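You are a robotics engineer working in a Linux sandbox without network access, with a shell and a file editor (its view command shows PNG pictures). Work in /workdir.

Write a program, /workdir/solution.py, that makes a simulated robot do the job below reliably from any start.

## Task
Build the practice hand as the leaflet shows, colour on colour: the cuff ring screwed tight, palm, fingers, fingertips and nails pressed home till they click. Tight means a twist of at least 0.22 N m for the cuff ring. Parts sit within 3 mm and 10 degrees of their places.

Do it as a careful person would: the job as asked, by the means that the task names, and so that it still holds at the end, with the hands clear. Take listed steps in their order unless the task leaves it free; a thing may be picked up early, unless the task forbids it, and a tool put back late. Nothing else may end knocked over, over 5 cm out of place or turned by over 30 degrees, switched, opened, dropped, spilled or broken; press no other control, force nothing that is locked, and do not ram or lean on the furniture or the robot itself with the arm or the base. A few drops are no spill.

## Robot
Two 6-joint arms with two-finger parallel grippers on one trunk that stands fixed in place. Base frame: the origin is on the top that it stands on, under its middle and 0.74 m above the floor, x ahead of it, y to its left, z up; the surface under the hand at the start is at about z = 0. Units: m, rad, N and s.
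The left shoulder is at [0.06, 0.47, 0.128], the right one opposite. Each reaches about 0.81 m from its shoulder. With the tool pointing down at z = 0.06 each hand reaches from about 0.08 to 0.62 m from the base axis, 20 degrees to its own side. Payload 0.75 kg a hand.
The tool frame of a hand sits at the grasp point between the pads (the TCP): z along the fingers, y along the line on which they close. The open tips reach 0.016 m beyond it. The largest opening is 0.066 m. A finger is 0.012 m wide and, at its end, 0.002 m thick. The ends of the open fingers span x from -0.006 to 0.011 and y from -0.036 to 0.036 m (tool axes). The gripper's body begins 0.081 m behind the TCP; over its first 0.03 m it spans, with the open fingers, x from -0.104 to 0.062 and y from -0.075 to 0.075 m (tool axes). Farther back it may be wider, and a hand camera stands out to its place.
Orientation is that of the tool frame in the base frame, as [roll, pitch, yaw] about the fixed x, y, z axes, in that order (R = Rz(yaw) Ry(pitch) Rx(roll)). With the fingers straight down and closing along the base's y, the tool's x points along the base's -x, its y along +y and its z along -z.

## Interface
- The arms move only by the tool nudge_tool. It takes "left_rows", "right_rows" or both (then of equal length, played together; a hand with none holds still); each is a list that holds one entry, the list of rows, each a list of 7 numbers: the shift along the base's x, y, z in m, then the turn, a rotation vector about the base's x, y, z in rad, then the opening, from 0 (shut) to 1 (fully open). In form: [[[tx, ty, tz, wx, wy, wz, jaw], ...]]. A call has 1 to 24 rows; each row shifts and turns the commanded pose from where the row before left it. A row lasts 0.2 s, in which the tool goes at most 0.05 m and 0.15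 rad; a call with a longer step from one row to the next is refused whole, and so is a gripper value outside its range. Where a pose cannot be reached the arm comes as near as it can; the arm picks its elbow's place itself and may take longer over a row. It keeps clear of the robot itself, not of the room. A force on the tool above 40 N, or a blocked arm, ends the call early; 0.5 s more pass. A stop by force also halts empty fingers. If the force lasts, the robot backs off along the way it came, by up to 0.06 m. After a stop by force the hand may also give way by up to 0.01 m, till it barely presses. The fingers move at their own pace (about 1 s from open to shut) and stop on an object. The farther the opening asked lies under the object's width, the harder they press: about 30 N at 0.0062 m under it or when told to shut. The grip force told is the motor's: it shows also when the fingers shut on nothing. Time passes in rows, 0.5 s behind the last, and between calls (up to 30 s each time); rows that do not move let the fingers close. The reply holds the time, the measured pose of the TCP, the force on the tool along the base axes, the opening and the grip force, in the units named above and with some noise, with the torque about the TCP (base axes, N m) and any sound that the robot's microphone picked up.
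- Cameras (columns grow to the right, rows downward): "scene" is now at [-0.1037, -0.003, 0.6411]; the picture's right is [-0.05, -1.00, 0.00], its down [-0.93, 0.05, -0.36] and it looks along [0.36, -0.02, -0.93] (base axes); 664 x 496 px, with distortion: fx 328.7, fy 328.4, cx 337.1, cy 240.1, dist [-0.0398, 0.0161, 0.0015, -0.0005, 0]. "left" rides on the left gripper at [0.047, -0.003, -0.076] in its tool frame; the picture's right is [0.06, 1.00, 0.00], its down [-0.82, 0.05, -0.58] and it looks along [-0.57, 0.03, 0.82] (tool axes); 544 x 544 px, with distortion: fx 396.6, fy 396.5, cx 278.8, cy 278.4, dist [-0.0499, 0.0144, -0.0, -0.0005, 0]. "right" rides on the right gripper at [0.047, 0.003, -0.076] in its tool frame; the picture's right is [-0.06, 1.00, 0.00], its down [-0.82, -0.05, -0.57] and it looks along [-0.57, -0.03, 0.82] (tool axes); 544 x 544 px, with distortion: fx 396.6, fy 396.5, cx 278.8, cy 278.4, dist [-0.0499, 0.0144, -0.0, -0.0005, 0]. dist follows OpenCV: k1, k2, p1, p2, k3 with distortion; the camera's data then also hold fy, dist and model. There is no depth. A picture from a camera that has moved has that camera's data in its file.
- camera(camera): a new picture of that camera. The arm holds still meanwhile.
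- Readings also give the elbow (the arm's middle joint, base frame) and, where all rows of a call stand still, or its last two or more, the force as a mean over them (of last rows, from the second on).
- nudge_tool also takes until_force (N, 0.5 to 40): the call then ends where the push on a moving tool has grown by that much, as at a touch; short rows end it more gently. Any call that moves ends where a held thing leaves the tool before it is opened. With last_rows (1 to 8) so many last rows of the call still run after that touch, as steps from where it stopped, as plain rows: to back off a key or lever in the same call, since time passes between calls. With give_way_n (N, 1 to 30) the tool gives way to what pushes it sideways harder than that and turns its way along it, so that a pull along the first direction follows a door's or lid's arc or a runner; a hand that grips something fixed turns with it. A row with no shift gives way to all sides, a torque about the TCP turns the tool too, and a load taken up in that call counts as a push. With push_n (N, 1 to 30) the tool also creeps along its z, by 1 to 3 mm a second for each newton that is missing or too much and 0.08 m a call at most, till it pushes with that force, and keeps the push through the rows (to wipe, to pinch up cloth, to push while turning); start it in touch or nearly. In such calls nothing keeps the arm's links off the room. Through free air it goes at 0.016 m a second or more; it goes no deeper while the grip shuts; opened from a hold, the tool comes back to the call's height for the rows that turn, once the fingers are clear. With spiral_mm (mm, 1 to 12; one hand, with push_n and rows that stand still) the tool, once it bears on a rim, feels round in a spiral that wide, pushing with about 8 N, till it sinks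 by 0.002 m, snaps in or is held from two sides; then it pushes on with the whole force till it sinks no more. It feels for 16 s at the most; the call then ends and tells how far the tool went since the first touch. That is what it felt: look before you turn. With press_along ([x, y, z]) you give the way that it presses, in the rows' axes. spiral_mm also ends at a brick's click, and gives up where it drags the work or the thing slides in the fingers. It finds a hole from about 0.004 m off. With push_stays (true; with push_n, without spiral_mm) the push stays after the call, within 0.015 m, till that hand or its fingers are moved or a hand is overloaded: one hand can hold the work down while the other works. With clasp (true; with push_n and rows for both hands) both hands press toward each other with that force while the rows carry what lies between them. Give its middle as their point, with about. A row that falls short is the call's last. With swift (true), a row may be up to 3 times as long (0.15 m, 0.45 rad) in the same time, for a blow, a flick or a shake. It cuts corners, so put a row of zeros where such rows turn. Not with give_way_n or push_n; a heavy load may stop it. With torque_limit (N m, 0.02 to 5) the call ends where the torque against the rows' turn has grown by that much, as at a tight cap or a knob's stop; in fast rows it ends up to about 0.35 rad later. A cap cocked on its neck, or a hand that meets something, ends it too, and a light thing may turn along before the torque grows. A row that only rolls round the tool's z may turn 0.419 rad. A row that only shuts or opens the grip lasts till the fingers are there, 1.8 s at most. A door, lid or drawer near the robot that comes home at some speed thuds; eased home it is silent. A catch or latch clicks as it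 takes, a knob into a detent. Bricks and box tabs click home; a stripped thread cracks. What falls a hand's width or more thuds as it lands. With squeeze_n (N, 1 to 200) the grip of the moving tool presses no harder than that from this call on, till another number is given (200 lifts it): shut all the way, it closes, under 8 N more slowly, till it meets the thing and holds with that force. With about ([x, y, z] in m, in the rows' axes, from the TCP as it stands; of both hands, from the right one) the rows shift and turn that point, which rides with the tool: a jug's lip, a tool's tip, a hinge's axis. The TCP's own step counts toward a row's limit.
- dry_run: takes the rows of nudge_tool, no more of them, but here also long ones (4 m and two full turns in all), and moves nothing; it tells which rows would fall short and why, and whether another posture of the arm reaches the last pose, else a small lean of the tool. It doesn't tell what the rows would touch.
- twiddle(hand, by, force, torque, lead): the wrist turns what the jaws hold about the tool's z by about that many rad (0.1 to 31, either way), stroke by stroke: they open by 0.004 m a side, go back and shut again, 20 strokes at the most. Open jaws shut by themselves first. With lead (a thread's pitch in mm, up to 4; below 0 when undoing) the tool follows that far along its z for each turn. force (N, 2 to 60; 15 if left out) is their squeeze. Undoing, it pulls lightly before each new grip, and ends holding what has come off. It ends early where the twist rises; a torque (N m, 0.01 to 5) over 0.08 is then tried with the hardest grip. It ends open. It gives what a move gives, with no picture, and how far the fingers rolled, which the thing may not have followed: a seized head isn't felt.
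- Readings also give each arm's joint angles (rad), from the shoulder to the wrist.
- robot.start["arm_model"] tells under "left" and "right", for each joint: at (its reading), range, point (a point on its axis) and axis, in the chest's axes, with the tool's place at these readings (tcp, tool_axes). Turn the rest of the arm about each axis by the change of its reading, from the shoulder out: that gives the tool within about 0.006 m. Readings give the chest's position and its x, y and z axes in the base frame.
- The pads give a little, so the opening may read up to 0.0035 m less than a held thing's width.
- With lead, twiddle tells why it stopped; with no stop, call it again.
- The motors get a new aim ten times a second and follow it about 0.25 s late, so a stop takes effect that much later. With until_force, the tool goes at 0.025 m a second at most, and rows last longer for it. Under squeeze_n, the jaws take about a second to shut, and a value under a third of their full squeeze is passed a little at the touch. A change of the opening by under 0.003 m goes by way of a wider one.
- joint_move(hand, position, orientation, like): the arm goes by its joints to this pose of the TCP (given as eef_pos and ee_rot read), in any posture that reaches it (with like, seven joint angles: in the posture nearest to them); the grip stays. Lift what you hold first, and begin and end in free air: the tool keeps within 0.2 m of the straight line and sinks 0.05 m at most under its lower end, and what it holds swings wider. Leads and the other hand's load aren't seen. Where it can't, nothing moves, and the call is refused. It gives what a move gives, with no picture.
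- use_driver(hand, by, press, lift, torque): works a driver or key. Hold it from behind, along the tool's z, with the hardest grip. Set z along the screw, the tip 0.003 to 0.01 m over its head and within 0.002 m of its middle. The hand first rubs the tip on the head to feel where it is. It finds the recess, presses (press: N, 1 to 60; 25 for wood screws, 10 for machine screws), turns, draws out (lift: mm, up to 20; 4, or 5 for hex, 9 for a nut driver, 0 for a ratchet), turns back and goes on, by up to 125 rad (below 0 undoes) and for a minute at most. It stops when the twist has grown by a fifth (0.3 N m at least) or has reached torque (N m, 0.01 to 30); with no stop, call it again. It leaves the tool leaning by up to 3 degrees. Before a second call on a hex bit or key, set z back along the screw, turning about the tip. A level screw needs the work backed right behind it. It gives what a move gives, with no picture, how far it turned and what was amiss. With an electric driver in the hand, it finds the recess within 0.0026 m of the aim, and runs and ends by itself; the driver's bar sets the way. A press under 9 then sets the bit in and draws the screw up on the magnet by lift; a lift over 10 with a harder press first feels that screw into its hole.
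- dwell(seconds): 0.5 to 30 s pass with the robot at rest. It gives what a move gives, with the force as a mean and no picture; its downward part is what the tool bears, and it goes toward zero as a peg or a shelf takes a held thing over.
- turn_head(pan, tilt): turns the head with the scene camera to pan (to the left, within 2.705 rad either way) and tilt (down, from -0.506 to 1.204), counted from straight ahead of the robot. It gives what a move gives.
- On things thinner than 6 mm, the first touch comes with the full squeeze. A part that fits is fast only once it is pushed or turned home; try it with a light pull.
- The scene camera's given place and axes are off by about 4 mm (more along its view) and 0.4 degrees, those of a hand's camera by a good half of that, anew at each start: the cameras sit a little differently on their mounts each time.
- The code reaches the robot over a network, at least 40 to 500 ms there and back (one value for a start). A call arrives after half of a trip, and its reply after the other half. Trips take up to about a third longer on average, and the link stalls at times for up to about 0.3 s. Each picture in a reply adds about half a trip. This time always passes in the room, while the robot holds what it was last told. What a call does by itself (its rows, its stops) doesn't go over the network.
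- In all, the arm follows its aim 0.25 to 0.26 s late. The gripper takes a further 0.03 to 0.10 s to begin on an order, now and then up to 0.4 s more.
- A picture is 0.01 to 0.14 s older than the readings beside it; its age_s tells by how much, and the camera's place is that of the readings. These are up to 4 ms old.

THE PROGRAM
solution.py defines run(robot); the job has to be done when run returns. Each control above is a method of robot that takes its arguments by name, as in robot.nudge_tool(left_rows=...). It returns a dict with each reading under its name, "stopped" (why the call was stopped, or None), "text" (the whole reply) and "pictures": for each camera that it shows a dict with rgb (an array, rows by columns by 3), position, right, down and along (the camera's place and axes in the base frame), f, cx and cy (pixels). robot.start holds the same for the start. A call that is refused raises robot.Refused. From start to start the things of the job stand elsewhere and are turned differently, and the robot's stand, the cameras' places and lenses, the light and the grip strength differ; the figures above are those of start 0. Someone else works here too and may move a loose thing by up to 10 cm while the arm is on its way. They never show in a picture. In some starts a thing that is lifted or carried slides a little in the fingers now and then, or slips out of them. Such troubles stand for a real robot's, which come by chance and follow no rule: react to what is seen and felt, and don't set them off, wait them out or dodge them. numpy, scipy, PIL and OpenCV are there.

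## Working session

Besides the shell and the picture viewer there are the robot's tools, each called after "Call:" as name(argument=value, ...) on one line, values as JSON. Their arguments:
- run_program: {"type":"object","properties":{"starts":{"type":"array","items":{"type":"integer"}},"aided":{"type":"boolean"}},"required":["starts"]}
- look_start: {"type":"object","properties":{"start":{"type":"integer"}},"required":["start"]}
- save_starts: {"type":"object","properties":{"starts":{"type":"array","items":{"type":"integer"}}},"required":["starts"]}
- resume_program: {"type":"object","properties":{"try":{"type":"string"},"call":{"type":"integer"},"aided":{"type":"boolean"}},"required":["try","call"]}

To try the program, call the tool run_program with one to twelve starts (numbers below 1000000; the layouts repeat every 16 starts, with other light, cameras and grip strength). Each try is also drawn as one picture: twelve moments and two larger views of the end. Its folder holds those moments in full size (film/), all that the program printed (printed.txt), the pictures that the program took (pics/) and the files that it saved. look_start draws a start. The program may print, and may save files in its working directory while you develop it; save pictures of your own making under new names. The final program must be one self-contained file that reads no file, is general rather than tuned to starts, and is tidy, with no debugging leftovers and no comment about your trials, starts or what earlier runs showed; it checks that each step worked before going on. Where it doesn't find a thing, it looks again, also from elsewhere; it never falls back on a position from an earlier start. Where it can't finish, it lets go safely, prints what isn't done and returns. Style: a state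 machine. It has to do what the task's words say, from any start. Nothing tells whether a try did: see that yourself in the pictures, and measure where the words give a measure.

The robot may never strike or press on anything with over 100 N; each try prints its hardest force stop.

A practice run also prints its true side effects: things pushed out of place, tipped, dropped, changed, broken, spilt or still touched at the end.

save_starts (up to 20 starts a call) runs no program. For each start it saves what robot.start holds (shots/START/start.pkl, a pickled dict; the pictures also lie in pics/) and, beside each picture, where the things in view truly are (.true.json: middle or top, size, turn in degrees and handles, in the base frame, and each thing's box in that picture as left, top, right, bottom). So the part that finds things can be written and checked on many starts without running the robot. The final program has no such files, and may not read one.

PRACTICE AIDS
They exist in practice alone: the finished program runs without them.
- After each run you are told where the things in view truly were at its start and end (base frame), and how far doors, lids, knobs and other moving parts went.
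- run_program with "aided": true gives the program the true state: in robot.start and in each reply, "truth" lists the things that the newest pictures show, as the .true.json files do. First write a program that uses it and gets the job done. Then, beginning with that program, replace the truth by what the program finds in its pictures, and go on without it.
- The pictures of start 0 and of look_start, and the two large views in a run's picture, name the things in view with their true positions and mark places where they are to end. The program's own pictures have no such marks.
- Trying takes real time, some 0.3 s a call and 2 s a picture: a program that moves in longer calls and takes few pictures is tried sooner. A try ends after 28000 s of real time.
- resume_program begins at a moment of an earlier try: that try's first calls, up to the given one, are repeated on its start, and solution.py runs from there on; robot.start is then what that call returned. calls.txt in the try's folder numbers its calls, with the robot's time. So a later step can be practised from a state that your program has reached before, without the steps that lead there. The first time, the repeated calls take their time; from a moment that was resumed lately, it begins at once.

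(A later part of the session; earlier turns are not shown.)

```bash
cd /workdir; cat src/e_world.py src/f_space.py
```

```text
# ---------------------------------------------------------------- what is where

# Spreads of a pose: three of its place, three of its turn.
STANDING = np.array([0.006, 0.006, 0.0002, 0.15 * DEG, 0.15 * DEG, 4 * DEG])
LYING = np.array([0.006, 0.006, 0.0012, 5 * DEG, 5 * DEG, 5 * DEG])
SEATED = np.array([0.00015, 0.00015, 0.0001, 0.15 * DEG, 0.15 * DEG, 0.7 * DEG])
SHAPE_ERROR = np.array([0.00012] * 3 + [0.25 * DEG] * 3)
CAMERA_ERROR = np.array([0.0001] * 3 + [0.05 * DEG] * 3)
GOOD_MATCH = 0.5


@lru_cache(None)
def shape_of(name, covered=()):
    colour, _, kind = name.rpartition(" ")
    if kind == "leaflet":
        return leaflet_shape()
    if kind == "board":
        return board_shape(colour == "nail")
    if colour:
        return dict(finger=finger_shape, tip=tip_shape, nail=nail_shape)[kind](colour, covered)
    return dict(base=base_shape, wrist=wrist_shape, ring=ring_shape, palm=palm_shape)[kind](covered)


def seat_of(name):
    """The part that this one goes on, and its pose there."""
    colour, _, kind = name.rpartition(" ")
    if kind == "wrist":
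        return "base", pose([0, 0, DIM["base"][3] * MM])
    if kind == "ring":
        return "base", pose([0, 0, 0.019])
    if kind == "palm":
        return "wrist", pose([0, 0, DIM["wrist"][8] * MM])
    if kind == "finger":
        x, z, _ = DIM[colour + " stub"]
        return "palm", pose(np.array([x, 0, z]) * MM)
    if kind == "tip":
        x, z = DIM[colour + " finger"][2:]
        return colour + " finger", pose(np.array([x, 0, z]) * MM)
    _, _, z, _, _, y = DIM[colour + " tip"]
    return colour + " tip", pose(np.array([0, -y, z]) * MM)


def slot_of(k):
    """The pose of a nail in one of the board's slots."""
    pitch, row, _, _, top = DIM["nail board"]
    return pose(np.array([(k - 2) * pitch, row, top]) * MM)


class Thing(Body):
    def __init__(self, name, T=None, on=None):
        super().__init__(shape_of(name), T, on)
        self.name = name
        self.colour, _, self.kind = name.rpartition(" ")

    @staticmethod
    def sway():
        return np.eye(6)

    @property
    def middle(self):
        return carry(self.place, self.shape.middle)


class Head:
    """The scene camera. T is its true pose, as far as the things found with the hands' cameras tell."""

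    def __init__(self, robot):
        self.robot, self.T = robot, camera_pose(robot.start["pictures"]["scene"])

    @property
    def place(self):
        return self.T

    def picture(self):
        return View(self.robot.camera(camera="scene")["pictures"]["scene"], self, np.eye(4))


class World:
    """The things found so far, and posts (strangers) where something stands that is not known yet."""

    def __init__(self, robot):
        self.robot, self.belief, self.things, self.strangers = robot, Belief(), {}, []
        self.arms, self.head = [Arm(robot, side, self.belief) for side in ("left", "right")], Head(robot)
        self.table = self.base_home = None

    def __getitem__(self, name):
        return self.things[name]

    def put(self, name, T, spread, on=None):
        thing = self.things.setdefault(name, Thing(name))
        thing.T, thing.on = T, on
        self.belief.reset(thing, spread)
        self.dress()
        return thing

    def forget(self, thing):
        for other in self.riders(thing):
            del self.things[other.name]
            self.belief.drop(other)
        self.dress()

    def riders(self, thing):
        """The thing and all that is on it."""
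        return [other for other in self.things.values() if thing in other.chain()]

    def dress(self):
        """Leaves out of each shape the pegs and tabs that are hidden in another thing."""
        for thing in self.things.values():
            hidden = [other.name for other in self.things.values() if other.on is thing]
            thing.shape = shape_of(thing.name, tuple(hidden + ["tab"] * (thing.kind == "nail" and isinstance(thing.on, Thing))))

    def move_to(self, thing, on, spread):
        """The thing now rides on another, or on nothing."""
        self.put(thing.name, thing.place if on is None else inv(on.place) @ thing.place, spread, on)

    def find_jaws(self, arm):
        """Measures where the camera sits between the jaws."""
        view = arm.picture()
        fit(view, [arm.jaws], [arm, arm.jaws], covariance([1e-6] * 6 + [0.002] * 3 + [0.004] * 3), (14, 10, 6, 4, 3, 2))
        if arm.jaws.match > 0.3:
            arm.eye = inv(arm.jaws.T) @ arm.eye
        arm.jaws.T, arm.jaws.mute = np.eye(4), True

    def in_sight(self, view, farthest=0.45):
        seen = []
        for thing in self.things.values():
            x = carry(inv(view.T), thing.middle)
            radius = norm(thing.shape.high - thing.shape.low) / 2
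            if np.abs(x[:2]).max() < radius + 0.72 * x[2] + 0.02 and norm(x) < farthest + radius:
                seen.append(thing)
        return seen

    def backdrop(self, view, leave_out=()):
        """What the view shows, as bodies that only hide others."""
        bodies = [thing for thing in self.in_sight(view) if thing not in leave_out] + [view.carrier.jaws]
        for body in bodies:
            body.mute = True
        return bodies

    def look(self, view, subjects=()):
        """Learns from a hand's picture. False, with nothing learnt, if a subject does not show as it should."""
        arm, bodies = view.carrier, self.backdrop(view)
        things = bodies[:-1]
        if any(subject not in things for subject in subjects):
            return False
        loose = [arm] + [t for t in self.things.values() if any(t in thing.chain() for thing in things)]
        G = self.belief.map(loose)
        prior = G @ self.belief.P @ G.T + covariance(np.r_[CAMERA_ERROR, np.tile(SHAPE_ERROR, len(loose) - 1)])
        starts = [thing.T for thing in loose]
        for subject in subjects:
            subject.mute = False
        left = line_up(view, bodies, loose, prior, subjects)
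        reach = min(2.5 * max((blur(view, loose, left, subject) for subject in subjects), default=0), 24)
        if reach > 9:
            _, left = fit(view, bodies, loose, prior, (reach, 0.7 * reach, 0.5 * reach), starts)
        for thing in things:
            in_other_hand = isinstance(thing.chain()[-1], Arm) and thing.chain()[-1] is not arm
            thing.mute = thing not in subjects and (
                thing.kind == "leaflet" or in_other_hand or blur(view, loose, left, thing) > 7)
        fit(view, bodies, loose, prior, (8, 5, 3), starts)
        for thing in things:
            thing.mute = thing not in subjects and thing.match < GOOD_MATCH
        step, posterior = fit(view, bodies, loose, prior, (2.5, 2), starts)
        for thing, T in zip(loose, starts):
            thing.T = T
        if any(subject.match < GOOD_MATCH or subject.seen < 8 for subject in subjects):
            return False
        self.belief.learn(G, prior, step, posterior)
        return True

    def doubt(self, thing, other):
        """The things that carry these two, their covariance, and how the one's origin moves against the other."""
        loose = list(dict.fromkeys(thing.chain() + other.chain()))
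        G = self.belief.map(loose)
        moved = np.array([[(t in thing.chain()) - (t in other.chain())] for t in loose])
        return G, G @ self.belief.P @ G.T + 1e-12 * np.eye(len(G)), sway_of(loose, thing.place[None, :3, 3], moved)[0]

    def touch(self, thing, other, error, spread):
        """Learns from a touch that the thing is lower against the other than thought, by so much."""
        G, prior, J = self.doubt(thing, other)
        gain = prior @ J[2] / (J[2] @ prior @ J[2] + spread ** 2)
        self.belief.learn(G, prior, -gain * error, prior - np.outer(gain, J[2] @ prior))


def pixel_sway(view, loose, thing, point):
    """How a point of the thing moves in the picture as the loose things do."""
    uv = view.project(np.r_[[point], point + 1e-4 * np.eye(3)])
    moved = np.array([[(other in thing.chain()) - (k == 0)] for k, other in enumerate(loose)])
    return (uv[1:] - uv[0]).T / 1e-4 @ sway_of(loose, point[None], moved)[0]


def widest(J, prior):
    return np.sqrt(np.linalg.eigvalsh(J @ prior @ J.T)[-1])


def blur(view, loose, prior, thing):
    """By how many pixels the ends of the thing may be off."""
    ends = carry(thing.place, thing.shape.middle + np.outer((-0.4, 0.4), thing.shape.high - thing.shape.low))
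    return max(widest(pixel_sway(view, loose, thing, end), prior) for end in ends)


def line_up(view, bodies, loose, prior, subjects):
    """A first, coarse step: each subject that may be far off is slid onto its colours. Gives the doubt left."""
    starts, step = [thing.T for thing in loose], np.zeros(len(prior))
    for subject in subjects:
        J = pixel_sway(view, loose, subject, subject.middle)
        if widest(J, prior) > 3.5:
            shift, score = slide(view, bodies, [subject], int(min(3 * widest(J, prior) + 4, 90)))
            if score > 0.35:
                gain = prior @ J.T @ np.linalg.inv(J @ prior @ J.T + 2.0 ** 2 * np.eye(2))
                step, prior = step + gain @ shift, prior - gain @ J @ prior
                for k, thing in enumerate(loose):
                    thing.T = nudged(starts[k], step[6 * k:6 * k + 6])
    return prior
# ---------------------------------------------------------------- keeping clear

PLENTY = 0.03           # room beyond this is not measured
WIDE_BERTH = 0.016      # the room kept while travelling


def packed(x0, x1, y0, y1, z0, z1, radius=16):
    """Balls (middle, radius) that fill a box."""
    axes = [np.linspace(a + 0.8 * radius, b - 0.8 * radius, int(np.ceil((b - a) / (1.7 * radius))))
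            for a, b in ((x0, x1), (y0, y1), (z0, z1))]
    middles = np.stack(np.meshgrid(*axes), -1).reshape(-1, 3)
    return np.c_[middles, np.full(len(middles), radius)] * MM


GRIPPER = np.r_[packed(-30, 26, -75, 75, -111, -84), np.array([(52, 0, -83, 12)]) * MM,
                packed(-102, -50, -24, 24, -136, -88), packed(-60, -20, -20, 20, -150, -110, 24),
                np.array([(0, 0, z, 36) for z in (-130, -160, -195)]) * MM]


def shut_jaw():
    table, points = np.array(DIM["jaw"]), []
    for z in (15.6, 10, 4, -3, -10, -19, -29, -40, -52, -66):
        x0, x1, inner, outer = (np.interp(-z, -table[:, 0], column) for column in table.T[1:])
        points += [(x, y, z) for x in (x0, (x0 + x1) / 2, x1) for y in (inner, outer)]
    return np.array(points) * MM


SHUT_JAW = shut_jaw()


def jaw_points(width):
    """Points all over both jaws, for one opening or many."""
    points = SHUT_JAW + np.asarray(width)[..., None, None] * (0, 0.5, 0)
    return np.concatenate([points, points * (1, -1, 1)], -2)


def limb_balls(joints):
    """Middles and radii of balls along the upper arm and the forearm."""
    shoulder, elbow, wrist = (joints[..., k, None, :] for k in (0, 2, 3))
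    up, out = np.array([0.55, 0.75, 1.0])[:, None], np.arange(1, 8)[:, None] / 8
    return (np.concatenate([shoulder + up * (elbow - shoulder), elbow + out * (wrist - elbow)], -2),
            np.array([45, 45, 62, 50, 36, 36, 38, 40, 38, 40]) * MM)


def from_segment(points, a, b):
    t = np.clip(((points - a) * (b - a)).sum(-1) / ((b - a) ** 2).sum(-1), 0, 1)
    return norm(points - a - t[..., None] * (b - a))


def blocks_of(shape, T):
    return [(T @ pose(block[:3]), block[3:6], block[6]) for block in shape.blocks]


def post(x, y, radius, low, high):
    return pose([x, y, (low + high) / 2]), (radius, radius, (high - low) / 2), radius


class Obstacles:
    """Blocks with rounded upright edges, each given by its pose, half sizes and that radius."""

    def __init__(self, blocks):
        T = np.array([block[0] for block in blocks])
        half, self.radius = np.array([block[1] for block in blocks]), np.array([block[2] for block in blocks])
        self.turn, self.core = T[:, :3, :3], half - self.radius[:, None] * (1, 1, 0)
        self.origin = np.einsum("ki,kij->kj", T[:, :3, 3], self.turn)
        extent = np.einsum("kij,kj->ki", np.abs(self.turn), half)
        self.low, self.high = T[:, :3, 3] - extent, T[:, :3, 3] + extent

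    def room(self, points, radii, plenty=PLENTY):
        """For each set of balls, the least gap to a block."""
        reach = np.max(radii) + plenty
        near = (points.min(1)[:, None] - reach < self.high) & (points.max(1)[:, None] + reach > self.low)
        room, pairs = np.full(len(points), plenty), np.argwhere(near.all(-1))
        for start in range(0, len(pairs), 1000):
            n, k = pairs[start:start + 1000].T
            x, y, z = np.moveaxis(np.abs(points[n] @ self.turn[k] - self.origin[k, None]) - self.core[k, None], -1, 0)
            flat = outside(x, y) - self.radius[k, None]
            np.minimum.at(room, n, (outside(flat, z) - radii).min(1))
        return room

    def hand_room(self, T, widths):
        room = self.room(carry(T, GRIPPER[:, :3]), GRIPPER[:, 3] + 0.004)
        for width in widths:
            room = np.minimum(room, self.room(carry(T, jaw_points(width)), 0.001))
        return room


def outside(a, b):
    return np.sqrt(np.maximum(a, 0) ** 2 + np.maximum(b, 0) ** 2) + np.minimum(np.maximum(a, b), 0)


def furniture(world):
    """The table, the camera's pole and the arms' feet, with the margin that the robot itself keeps."""
    blocks = [(pose([0.2, 0, -0.1]), (2, 2, 0.1), 0), (pose([-0.06, 0, 0.25], rot_y(-19 * DEG)), (0.034, 0.034, 0.42), 0.034),
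              post(0, 0, 0.062, 0, 0.05), post(0.006, 0, 0.044, 0, 0.1)]
    for arm in world.arms:
        x, y, _ = arm.shoulder
        blocks += [post(x, y, 0.12, 0, 0.09), post(x, y, 0.085, 0, 0.175),
                   (pose([x - 0.12, y, 0.04]), (0.09, 0.085, 0.04), 0.01)]
    return blocks


class Space(Obstacles):
    """The room that one arm has, with what it holds, among all but the things left out."""

    def __init__(self, world, arm, leave_out=(), more=(), load=None):
        self.arm, self.load = arm, None
        blocks = furniture(world) + list(more) + world.strangers
        for thing in world.things.values():
            if thing not in leave_out and arm not in thing.chain():
                blocks += blocks_of(thing.shape, thing.place)
        for other in world.arms:
            if other is not arm:
                middles, radii = limb_balls(links(other.shoulder, other.q)[1])
                balls = np.r_[np.c_[middles, radii], np.c_[carry(other.T, GRIPPER[:, :3]), GRIPPER[:, 3]],
                              [np.r_[carry(other.T, (0, 0, -0.035)), 0.055]]]
                blocks += [post(x, y, r, z - r, z + r) for x, y, z, r in balls]
        super().__init__(blocks)
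        if load is not None:
            points = carry(load.T, load.shape.points)
            self.load = points[np.unique(np.round(points / 0.008), axis=0, return_index=True)[1]]

    def room_at(self, q, widths):
        """The room at each of these joint readings, with the jaws open by each of the widths."""
        arm = self.arm
        T, joints, _ = links(arm.shoulder, q + arm.offsets)
        T = T @ arm.flange
        middles, radii = limb_balls(joints)
        room = np.minimum(self.hand_room(T, widths), self.room(middles, radii + 0.004))
        if self.load is not None:
            room = np.minimum(room, self.room(carry(T, self.load), 0.001))
        balls, radii = carry(T, GRIPPER[:-3, :3]), GRIPPER[:-3, 3]
        shoulder, elbow, wrist = (joints[:, k, None] for k in (0, 2, 3))
        own = np.minimum(from_segment(balls, shoulder, elbow) - 0.045, from_segment(balls, elbow, wrist) - 0.036)
        return np.min([room, 3 * (own - radii).min(1)] + [sweep(q, refused) - 0.012 for refused in arm.refusals], 0)

    def strain(self, poses, widths):
        """How awkward each way is: it leads through the poses in the first axis. Infinite if there is none."""
        shape = poses[0].shape[:-2]
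        widths = np.array([np.broadcast_to(width, shape).ravel() for width in widths])
        q = self.arm.joints_at(np.reshape(poses, (len(poses), -1, 4, 4)))
        free = leeway(q).min(0)
        room = np.where((free > 0.02) & (np.ptp(q, axis=0).max(-1) < 1.2), PLENTY, -1)
        for stage in q:
            left = room > 0
            if left.any():
                room[left] = np.minimum(room[left], self.room_at(stage[left], widths[:, left]))
        cost = pinch(room) + 1.5 * np.clip(1 - free / 0.25, 0, 1) ** 2 + 0.4 * np.sin(np.nan_to_num(q[0, :, 3])) ** 2
        return cost.reshape(shape)

    def clear(self, a, b, width, ends=()):
        """Whether the way from a to b keeps a wide berth, or a narrower one near the tight ends."""
        q = np.linspace(a, b, int(sweep(a, b) / 0.014) + 2)
        needed = np.full(len(q), WIDE_BERTH)
        for end, room in ends:
            needed = np.minimum(needed, room - 0.002 + 0.08 * sweep(q, end))
        return (self.room_at(q, [width]) >= needed).all()

    def route(self, start, goal, width):
        """Joint readings that lead from start to goal round everything, or None."""
        ends = list(zip((start, goal), self.room_at(np.array([start, goal]), [width])))
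        if self.clear(start, goal, width, ends):
            return [goal]
        random, nodes = np.random.default_rng(0), []
        for q in (start, goal):
            T = self.arm.pose_at(q)
            nodes += [self.arm.joints_at(shifted(T, far * (share * UP - (1 - share) * T[:3, 2])))
                      for far in (0.03, 0.07, 0.12, 0.2) for share in (0, 0.5, 1)]
            nodes += [np.r_[q[0], lift, elbow, q[3:]] for lift, elbow in ((-0.5, 1.7), (-0.1, 1.2), (-0.8, 1.5))]
        for count in (30, 150):
            nodes = np.array(nodes)
            nodes = nodes[leeway(nodes) > 0]
            a, b = nodes[random.integers(len(nodes), size=(2, count))]
            nodes = np.r_[nodes, a + random.random((count, 6)) * (b - a) + random.normal(size=(count, 6)) * 0.12]
            nodes = nodes[leeway(nodes) > 0]
            path = self.search(np.r_[[start, goal], nodes[self.room_at(nodes, [width]) > 0.3 * WIDE_BERTH]], width, ends)
            if path:
                return path
        return None

    def search(self, nodes, width, ends):
        """The shortest way from the first node to the second; links are checked only once they are wanted."""
        lengths, checked = sweep(nodes[:, None], nodes) + 0.08, set()
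        for _ in range(250):
            before = dijkstra(lengths, indices=1, return_predecessors=True)[1]
            if before[0] < 0:
                break
            path = [0]
            while path[-1] != 1:
                path.append(before[path[-1]])
            for a, b in zip(path, path[1:]):
                if (a, b) not in checked and not self.clear(nodes[a], nodes[b], width, ends):
                    lengths[a, b] = lengths[b, a] = np.inf
                    break
                checked.add((a, b))
            else:
                return list(nodes[path[1:]])
        return None


def pinch(room):
    return np.where(room > 0, 3 * np.clip(1 - room / 0.007, 0, 1) ** 2 + 0.4 * np.clip(1 - room / 0.02, 0, 1), np.inf)


def sweep(a, b):
    """Roughly how far the hand's farthest point goes between two sets of joint angles."""
    return norm((a - b) * (0.55, 0.55, 0.45, 0.2, 0.22, 0.11))
```

```bash
cd /workdir; cat src/g_plan.py src/i_move.py
```

```text
# ---------------------------------------------------------------- choosing holds, order and places

STEPS = [["wrist"], ["ring"], ["palm"]] + [[f"{colour} {kind}" for colour in COLOURS] for kind in ("finger", "tip", "nail")]
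PARTS = [name for step in STEPS for name in step]
ENTRY = dict(wrist=0.012, ring=0.056, palm=0.013, finger=0.009, tip=0.009, nail=0.0065)   # length of the way in
HOVER = 0.011           # the height over the way in from which a part is aimed
PAD_MIDDLE = 0.0024
BEARINGS = np.arange(36) * 10 * DEG
RELAY = 4.0             # the cost of setting a part down and taking it anew

Hold = namedtuple("Hold", "pose width gape steep")
Move = namedtuple("Move", "cost arm hold stance")


def kind_of(name):
    return name.rpartition(" ")[2]


def leaning(bearing, lean):
    """The tool pointing down, then leant toward the bearing; the camera is below it for a lean above 0."""
    return rot_z(bearing) @ rot_y(-lean) @ DOWN


def hold_at(point, turn, depth, across=PAD_MIDDLE):
    return pose(np.asarray(point) - turn @ (across, 0, depth), turn)


def back_off(T, distance):
    """Away from the work: half up, half back along the fingers."""
    way = UP - T[..., :3, 2]
    return shifted(T, distance * way / norm(way)[..., None])


def grips_of(name):
    """Rows of: grip point, width, depth in the jaws (all mm), bearings allowed, and {lean: cost}."""
    kind, flat, edge, round_ = kind_of(name), (0, 18), (9, 27), range(36)
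    upright = {-15: 1.2, 0: 0.4, 12: 0.05, 24: 0, 35: 0.3, 45: 0.9}
    steep = {50: 2.0, 55: 1.8, 60: 1.8, 66: 2.2}
    if kind == "wrist":
        return [((0, 0, 27), 33, 6, flat, {0: 0.1, 12: 0, 24: 0.2, 35: 0.6, **steep}),
                ((0, 0, 27), 40, 6, (7, 8, 9, 10, 11, 25, 26, 27, 28, 29), {12: 2.5, **steep})]
    if kind == "ring":
        return [((0, 0, 9), 57.6, 9.5, round_, {0: 0}), ((0, 0, 10), 57.6, 10, round_, {15: 1, 30: 1.5})]
    if kind == "palm":
        return [((2, 0, 78), 24, 6, flat, {-15: 0.8, 0: 0, 12: 0.05, 24: 0.3, 35: 0.8}),
                ((0, 0, 11), 45, 6, edge, {50: 2.2, 54: 2.0, 58: 1.8, 64: 1.8, 72: 2.2})]
    size = DIM[name]
    if kind == "finger":
        return [((0, 0, 18), 2 * size[0], 8, round_, upright),
                ((0.9 * size[2], 0, size[3] - 7), 2 * size[1], 11, round_, steep)]
    if kind == "tip":
        return [((0, 0, 17), 2 * size[1], 8, round_, upright), ((0, 0, size[2] - 4), 2 * size[1], 11, round_, steep)]
    return [((0, 1.5 - size[1], 26.5), 3, 8, flat, {-24: 1.6, -12: 0.8, 0: 0.3, 8: 0.1, 16: 0, 24: 0, 32: 0.4}),
            ((0, -1, 9), size[0], 14, edge, {55: 3.0, 62: 3.0, 70: 3.3})]


class Holds:
    """The ways to hold a part: the tool's poses in the part's frame."""

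    def __init__(self, name):
        rows = [(point, width, depth, bearings, lean, cost)
                for point, width, depth, bearings, leans in grips_of(name) for lean, cost in leans.items()]
        self.all_round = np.array([hold_at(np.array(point) * MM, leaning(BEARINGS, lean * DEG), depth * MM)
                                   for point, _, depth, _, lean, _ in rows])
        self.row, self.bearing = np.array([(r, b) for r, row in enumerate(rows) for b in row[3]]).T
        self.poses = self.all_round[self.row, self.bearing]
        self.row_width = np.array([row[1] for row in rows]) * MM
        self.width = self.row_width[self.row]
        self.lean, self.cost = np.array([row[4:] for row in rows], float)[self.row].T

    def __getitem__(self, k):
        return Hold(self.poses[k], self.width[k], gape(self.width[k]), self.lean[k] >= 50)


holds_of = lru_cache(None)(Holds)


def gape(width):
    return np.minimum(width + 0.015, OPENING)


def loosened(width):
    return np.minimum(width + 0.008, OPENING)


def way_to_take(T):
    return [T, back_off(T, 0.025), back_off(T, 0.055), shifted(T, 0.03 * UP)]


def way_to_seat(T, kind):
    above = shifted(T, (ENTRY[kind] + HOVER) * UP)
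    return [T, above, back_off(above, 0.02), back_off(T, 0.035)]


@lru_cache(None)
def goal_of(name):
    """A part's place in the base's frame."""
    if name == "base":
        return np.eye(4)
    parent, T = seat_of(name)
    return goal_of(parent) @ T


@lru_cache(None)
def crowding(name, other):
    """The room that each hold on a part leaves to another part of the hand, on the way to its seat."""
    holds = holds_of(name)
    if other == seat_of(name)[0] and kind_of(name) == "nail":
        return np.where(holds.lean < 50, PLENTY, -1)
    blocks = Obstacles(blocks_of(shape_of(other), goal_of(other)))
    return np.min([blocks.hand_room(T, [holds.width, loosened(holds.width)])
                   for T in way_to_seat(goal_of(name) @ holds.poses, kind_of(name))[::3]], 0)


class Planner:
    """Costs are arrays over arms and holds; an infinite one rules a way out."""

    def __init__(self, world):
        self.world = world

    def taking(self, thing):
        holds, costs = holds_of(thing.name), []
        T = thing.place @ holds.poses
        downward = T[:, 2, 2] < -np.cos(50 * DEG) if tilt_of(thing.place) > 1 else np.ones(len(T), bool)
        for arm in self.world.arms:
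            cost = np.full(len(T), np.inf)
            width = holds.width[downward]
            cost[downward] = Space(self.world, arm, [thing]).strain(way_to_take(T[downward]), [width, gape(width)])
            costs.append(cost + holds.cost + self.world.grudge(thing, arm, T))
        return np.array(costs)

    def reaching(self, name, base, spaces, wanted):
        """The cost of bringing a part to its seat, with the wanted holds."""
        holds, kind = holds_of(name), kind_of(name)
        costs, width = np.full((2, len(wanted)), np.inf), holds.width[wanted]
        way = way_to_seat(base @ goal_of(name) @ holds.poses[wanted], kind)
        for cost, space in zip(costs, spaces):
            cost[wanted] = space.strain(way, [width, loosened(width)]) if wanted.any() else np.inf
            if kind == "ring":
                cost[wanted] = cost.min() + 4 * np.isinf(cost[wanted]).mean()
        return costs

    def seating(self, thing):
        world, holds = self.world, holds_of(thing.name)
        parent = world[seat_of(thing.name)[0]]
        spaces = [Space(world, arm, [thing] + [parent] * (thing.kind == "nail")) for arm in world.arms]
        wanted = holds.lean == 0 if thing.kind == "ring" else crowding(thing.name, parent.name) > 0
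        return self.reaching(thing.name, world["base"].place, spaces, wanted)

    def stances(self, thing):
        """Places to set a part down, and the turns that it may have at each."""
        world = self.world
        others = [t for t in world.things.values() if t is not thing]
        if thing.kind == "nail":
            slots = [world["nail board"].place @ slot_of(k) for k in range(5)]
            return ([T for T in slots if all(norm(t.place[:3, 3] - T[:3, 3]) > 0.03 for t in others if t.kind == "nail")],
                    np.arange(36) % 18 == 0)
        grid = np.array([(x, y, 0.012) for x in np.arange(0.05, 0.46, 0.015) for y in np.arange(-0.36, 0.37, 0.015)])
        grid = grid[[cv2.pointPolygonTest(world.table, (x, y), True) > 0.01 for x, y, _ in grid]]
        blocks = furniture(world)[1:] + world.strangers + [b for t in others for b in blocks_of(t.shape, t.place)]
        room = Obstacles(blocks).room(grid[:, None], norm(thing.shape.points[:, :2]).max(), 0.05)
        spots, merit = [], np.where(room > 0.012, room - 0.03 * np.abs(grid[:, 1]), -1)
        while merit.max() > -1 and len(spots) < 20:
            spots.append(grid[merit.argmax()] * (1, 1, 0))
            merit[norm(grid - spots[-1]) < 0.06] = -1
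        return [pose(spot) for spot in spots], np.ones(36, bool)

    def standing(self, thing, spots, turns):
        """The cost of holding the part at each stance, over arms, holds, spots and turns."""
        holds = holds_of(thing.name)
        around = (holds.bearing[:, None] + np.arange(36)) % 36
        wanted = np.zeros(holds.all_round.shape[:2], bool)
        wanted[holds.row[:, None], around[:, turns]] = True
        T = np.array(spots)[:, None] @ holds.all_round[wanted]
        width = holds.row_width[np.nonzero(wanted)[0]]
        costs = np.full((2, len(spots)) + wanted.shape, np.inf)
        for cost, arm in zip(costs, self.world.arms):
            space = Space(self.world, arm, [thing] + [self.world["nail board"]] * (thing.kind == "nail"))
            cost[:, wanted] = space.strain(way_to_take(T)[::2], [gape(width)])
        return np.where(turns, costs[:, :, holds.row[:, None], around], np.inf).transpose(0, 2, 1, 3)

    def move(self, thing, taking=None, seating=None):
        """The next thing to do with a part: which arm takes it how, and where it sets it down, if it must."""
        holds = holds_of(thing.name)
        taking = self.taking(thing) if taking is None else taking
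        seating = self.seating(thing) if seating is None else seating
        onward, relay = seating, np.full(seating.shape + (1, 1), np.inf)
        spots, turns = self.stances(thing) if (taking + seating).min() > RELAY + taking.min() + seating.min() else ([], None)
        if spots:
            standing = self.standing(thing, spots, turns)
            for _ in range(2):
                from_stance = (standing + (holds.cost + onward)[..., None, None]).min((0, 1))
                relay = RELAY + standing + from_stance
                onward = np.minimum(seating, relay.min((2, 3)))
        a, k = np.unravel_index((taking + onward).argmin(), taking.shape)
        stance = None
        if onward[a, k] < seating[a, k]:
            spot, turn = np.unravel_index(relay[a, k].argmin(), relay.shape[2:])
            stance = spots[spot] @ pose(turn=rot_z(BEARINGS[turn]))
        return Move(taking[a, k] + onward[a, k], self.world.arms[a], holds[k], stance)

    def fetching(self, name):
        """The cost of getting a part into each hold, with a rough price for going by way of the table."""
        if name not in self.world.things:
            return np.tile(holds_of(name).cost, (2, 1))
        taking = self.taking(self.world[name])
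        detour = min(taking.min(), 8) + RELAY + (1 if kind_of(name) != "nail" else 30)
        return np.minimum(taking, detour + holds_of(name).cost)

    def order(self, names, base, fetching):
        """The cost and the order of one step's parts, found by taking the hand apart again."""
        step = next(step for step in STEPS if names[0] in step)
        there = ["base"] + PARTS[:PARTS.index(step[0])] + [name for name in step if name not in names]
        spaces = [Space(self.world, arm, [t for t in self.world.things.values() if t.name in PARTS + ["base"]])
                  for arm in self.world.arms]
        rooms = {name: np.min([crowding(name, other) for other in there], 0) for name in names}
        ways = {name: fetching[name] + self.reaching(name, base, spaces, rooms[name] > 0) for name in names}

        def cost(name, before):
            room = np.min([rooms[name]] + [crowding(name, other) for other in before if other != name], 0)
            return min((ways[name] + pinch(room)).min(), 100)

        left, order, total = list(names), [], 0.0
        while left:
            last = min(left, key=lambda name: cost(name, left) - cost(name, []))
            total += cost(last, left)
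            left.remove(last)
            order.insert(0, last)
        return total, order

    def place_for_base(self, steps):
        """Where the base should stand, and how it should be turned, for the steps to come."""
        world = self.world
        now = world["base"].place
        fetching = {name: self.fetching(name) for step in steps for name in step}
        blocks = furniture(world)[1:] + world.strangers + [
            b for t in world.things.values() if world["base"] not in t.chain() for b in blocks_of(t.shape, t.place)]
        shifts = [np.zeros(3)] + [far * level(a) for far in (0.02, 0.038) for a in np.arange(8) * 45 * DEG]
        spots = world.base_home + np.array(shifts)
        room = Obstacles(blocks).room(np.linspace(now[:3, 3], spots, 4, axis=1)[:, 1:] + 0.008 * UP, DIM["base"][0] * MM)
        spots = [now[:3, 3]] + list(spots[room > 0.008])

        @lru_cache(None)
        def cost(spot, turn):
            base = pose(spots[spot], rot_z(turn * DEG) @ now[:3, :3])
            effort = 0.7 * (spot > 0 or turn != 0) + abs(wrap(turn * DEG)) / 4
            return effort + sum(self.order(step, base, fetching)[0] for step in steps)

        best = []
        for turn in sorted(range(0, 360, 20), key=lambda turn: cost(0, turn))[:2]:
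            spot = min(range(len(spots)), key=lambda spot: cost(spot, turn))
            best += [(cost(spot, (turn + more) % 360), spot, turn + more) for more in (-20, -10, 0, 10, 20)]
        total, spot, turn = min(best)
        return total, pose(spots[spot], rot_z(turn * DEG) @ now[:3, :3])
# ---------------------------------------------------------------- getting about

PARKED = np.array([0.0, -0.3, 1.5, 0.0, 1.8, 0.0])
SIGHT = np.array([-0.44, 0.0, 0.9])         # a line of sight between the open jaws, in the tool's frame


def travel(world, arm, goal, jaw=None):
    """Takes the arm round everything to these joint readings."""
    if leeway(goal) < -0.05:
        raise Unreachable(f"the {arm.side} arm does not reach there")
    width = arm.width if jaw is None else max(arm.width, jaw * OPENING)
    for _ in range(3):
        path = Space(world, arm, load=arm.held).route(arm.q, goal, width)
        if path is None:
            raise Unreachable(f"the {arm.side} arm finds no free way")
        arm.follow([q for q in path for _ in range(2)][:-1], jaw=jaw, pace=0.75)
        if np.abs(arm.q - goal).max() < 2.5 * DEG:
            return
        arm.sync()
    raise Trouble(f"the {arm.side} arm does not get where it should")


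def is_parked(arm):
    return np.abs(arm.q - PARKED).max() < 0.1


def park(world, arm):
    if not is_parked(arm):
        travel(world, arm, PARKED)


def take_turn(world, arm):
    """One arm works at a time."""
    for other in world.arms:
        if other is not arm:
            park(world, other)


def viewpoint(world, point, distance, arms, shun=(), leave_out=()):
    """An arm and its joint readings for a clear look at the point, not from the bearings to be shunned."""
    bearing, lean, far = (a.ravel() for a in np.meshgrid(BEARINGS[::2], np.array([0, 10, 22, 35]) * DEG,
                                                         distance * np.array([1, 1.2, 1.5])))
    turn, best = leaning(bearing, lean), (np.inf, None, None)
    for arm in arms:
        space = Space(world, arm)
        eye = point - far[:, None] * (turn @ SIGHT)
        T = pose(eye - turn @ arm.eye[:3, 3], turn)
        q = arm.joints_at(T)
        cost = (space.strain([T, shifted(T, -0.015 * UP)], [OPENING]) + 3 * np.abs(lean - 10 * DEG)
                + 5 * (far / distance - 1) + 0.8 * np.nan_to_num(sweep(q, arm.q)) + 1.5 * is_parked(arm))
        ray = np.linspace(np.broadcast_to(point, eye.shape), eye, 12, axis=1)[:, 2:]
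        cost += 3 * (Space(world, arm, leave_out).room(ray, 0.012) < 0)
        for seen in shun:
            cost += 4 * np.clip(1 - np.abs(wrap(bearing - seen)) / (100 * DEG), 0, 1)
        if cost.min() < best[0]:
            best = cost.min(), arm, q[cost.argmin()]
    if best[1] is None:
        raise Unreachable("no arm can look there")
    return best[1:]


def look_at(world, point, distance, arms=None, shun=(), leave_out=()):
    shun = list(shun)
    for _ in range(3):
        arm, q = viewpoint(world, point, distance, arms or world.arms, shun, leave_out)
        try:
            take_turn(world, arm)
            travel(world, arm, q, jaw=1.0)
            return arm.picture()
        except Unreachable:
            shun.append(heading((arm.pose_at(q) @ arm.eye)[:3, 2]))
    raise Unreachable("no arm can look there")
```

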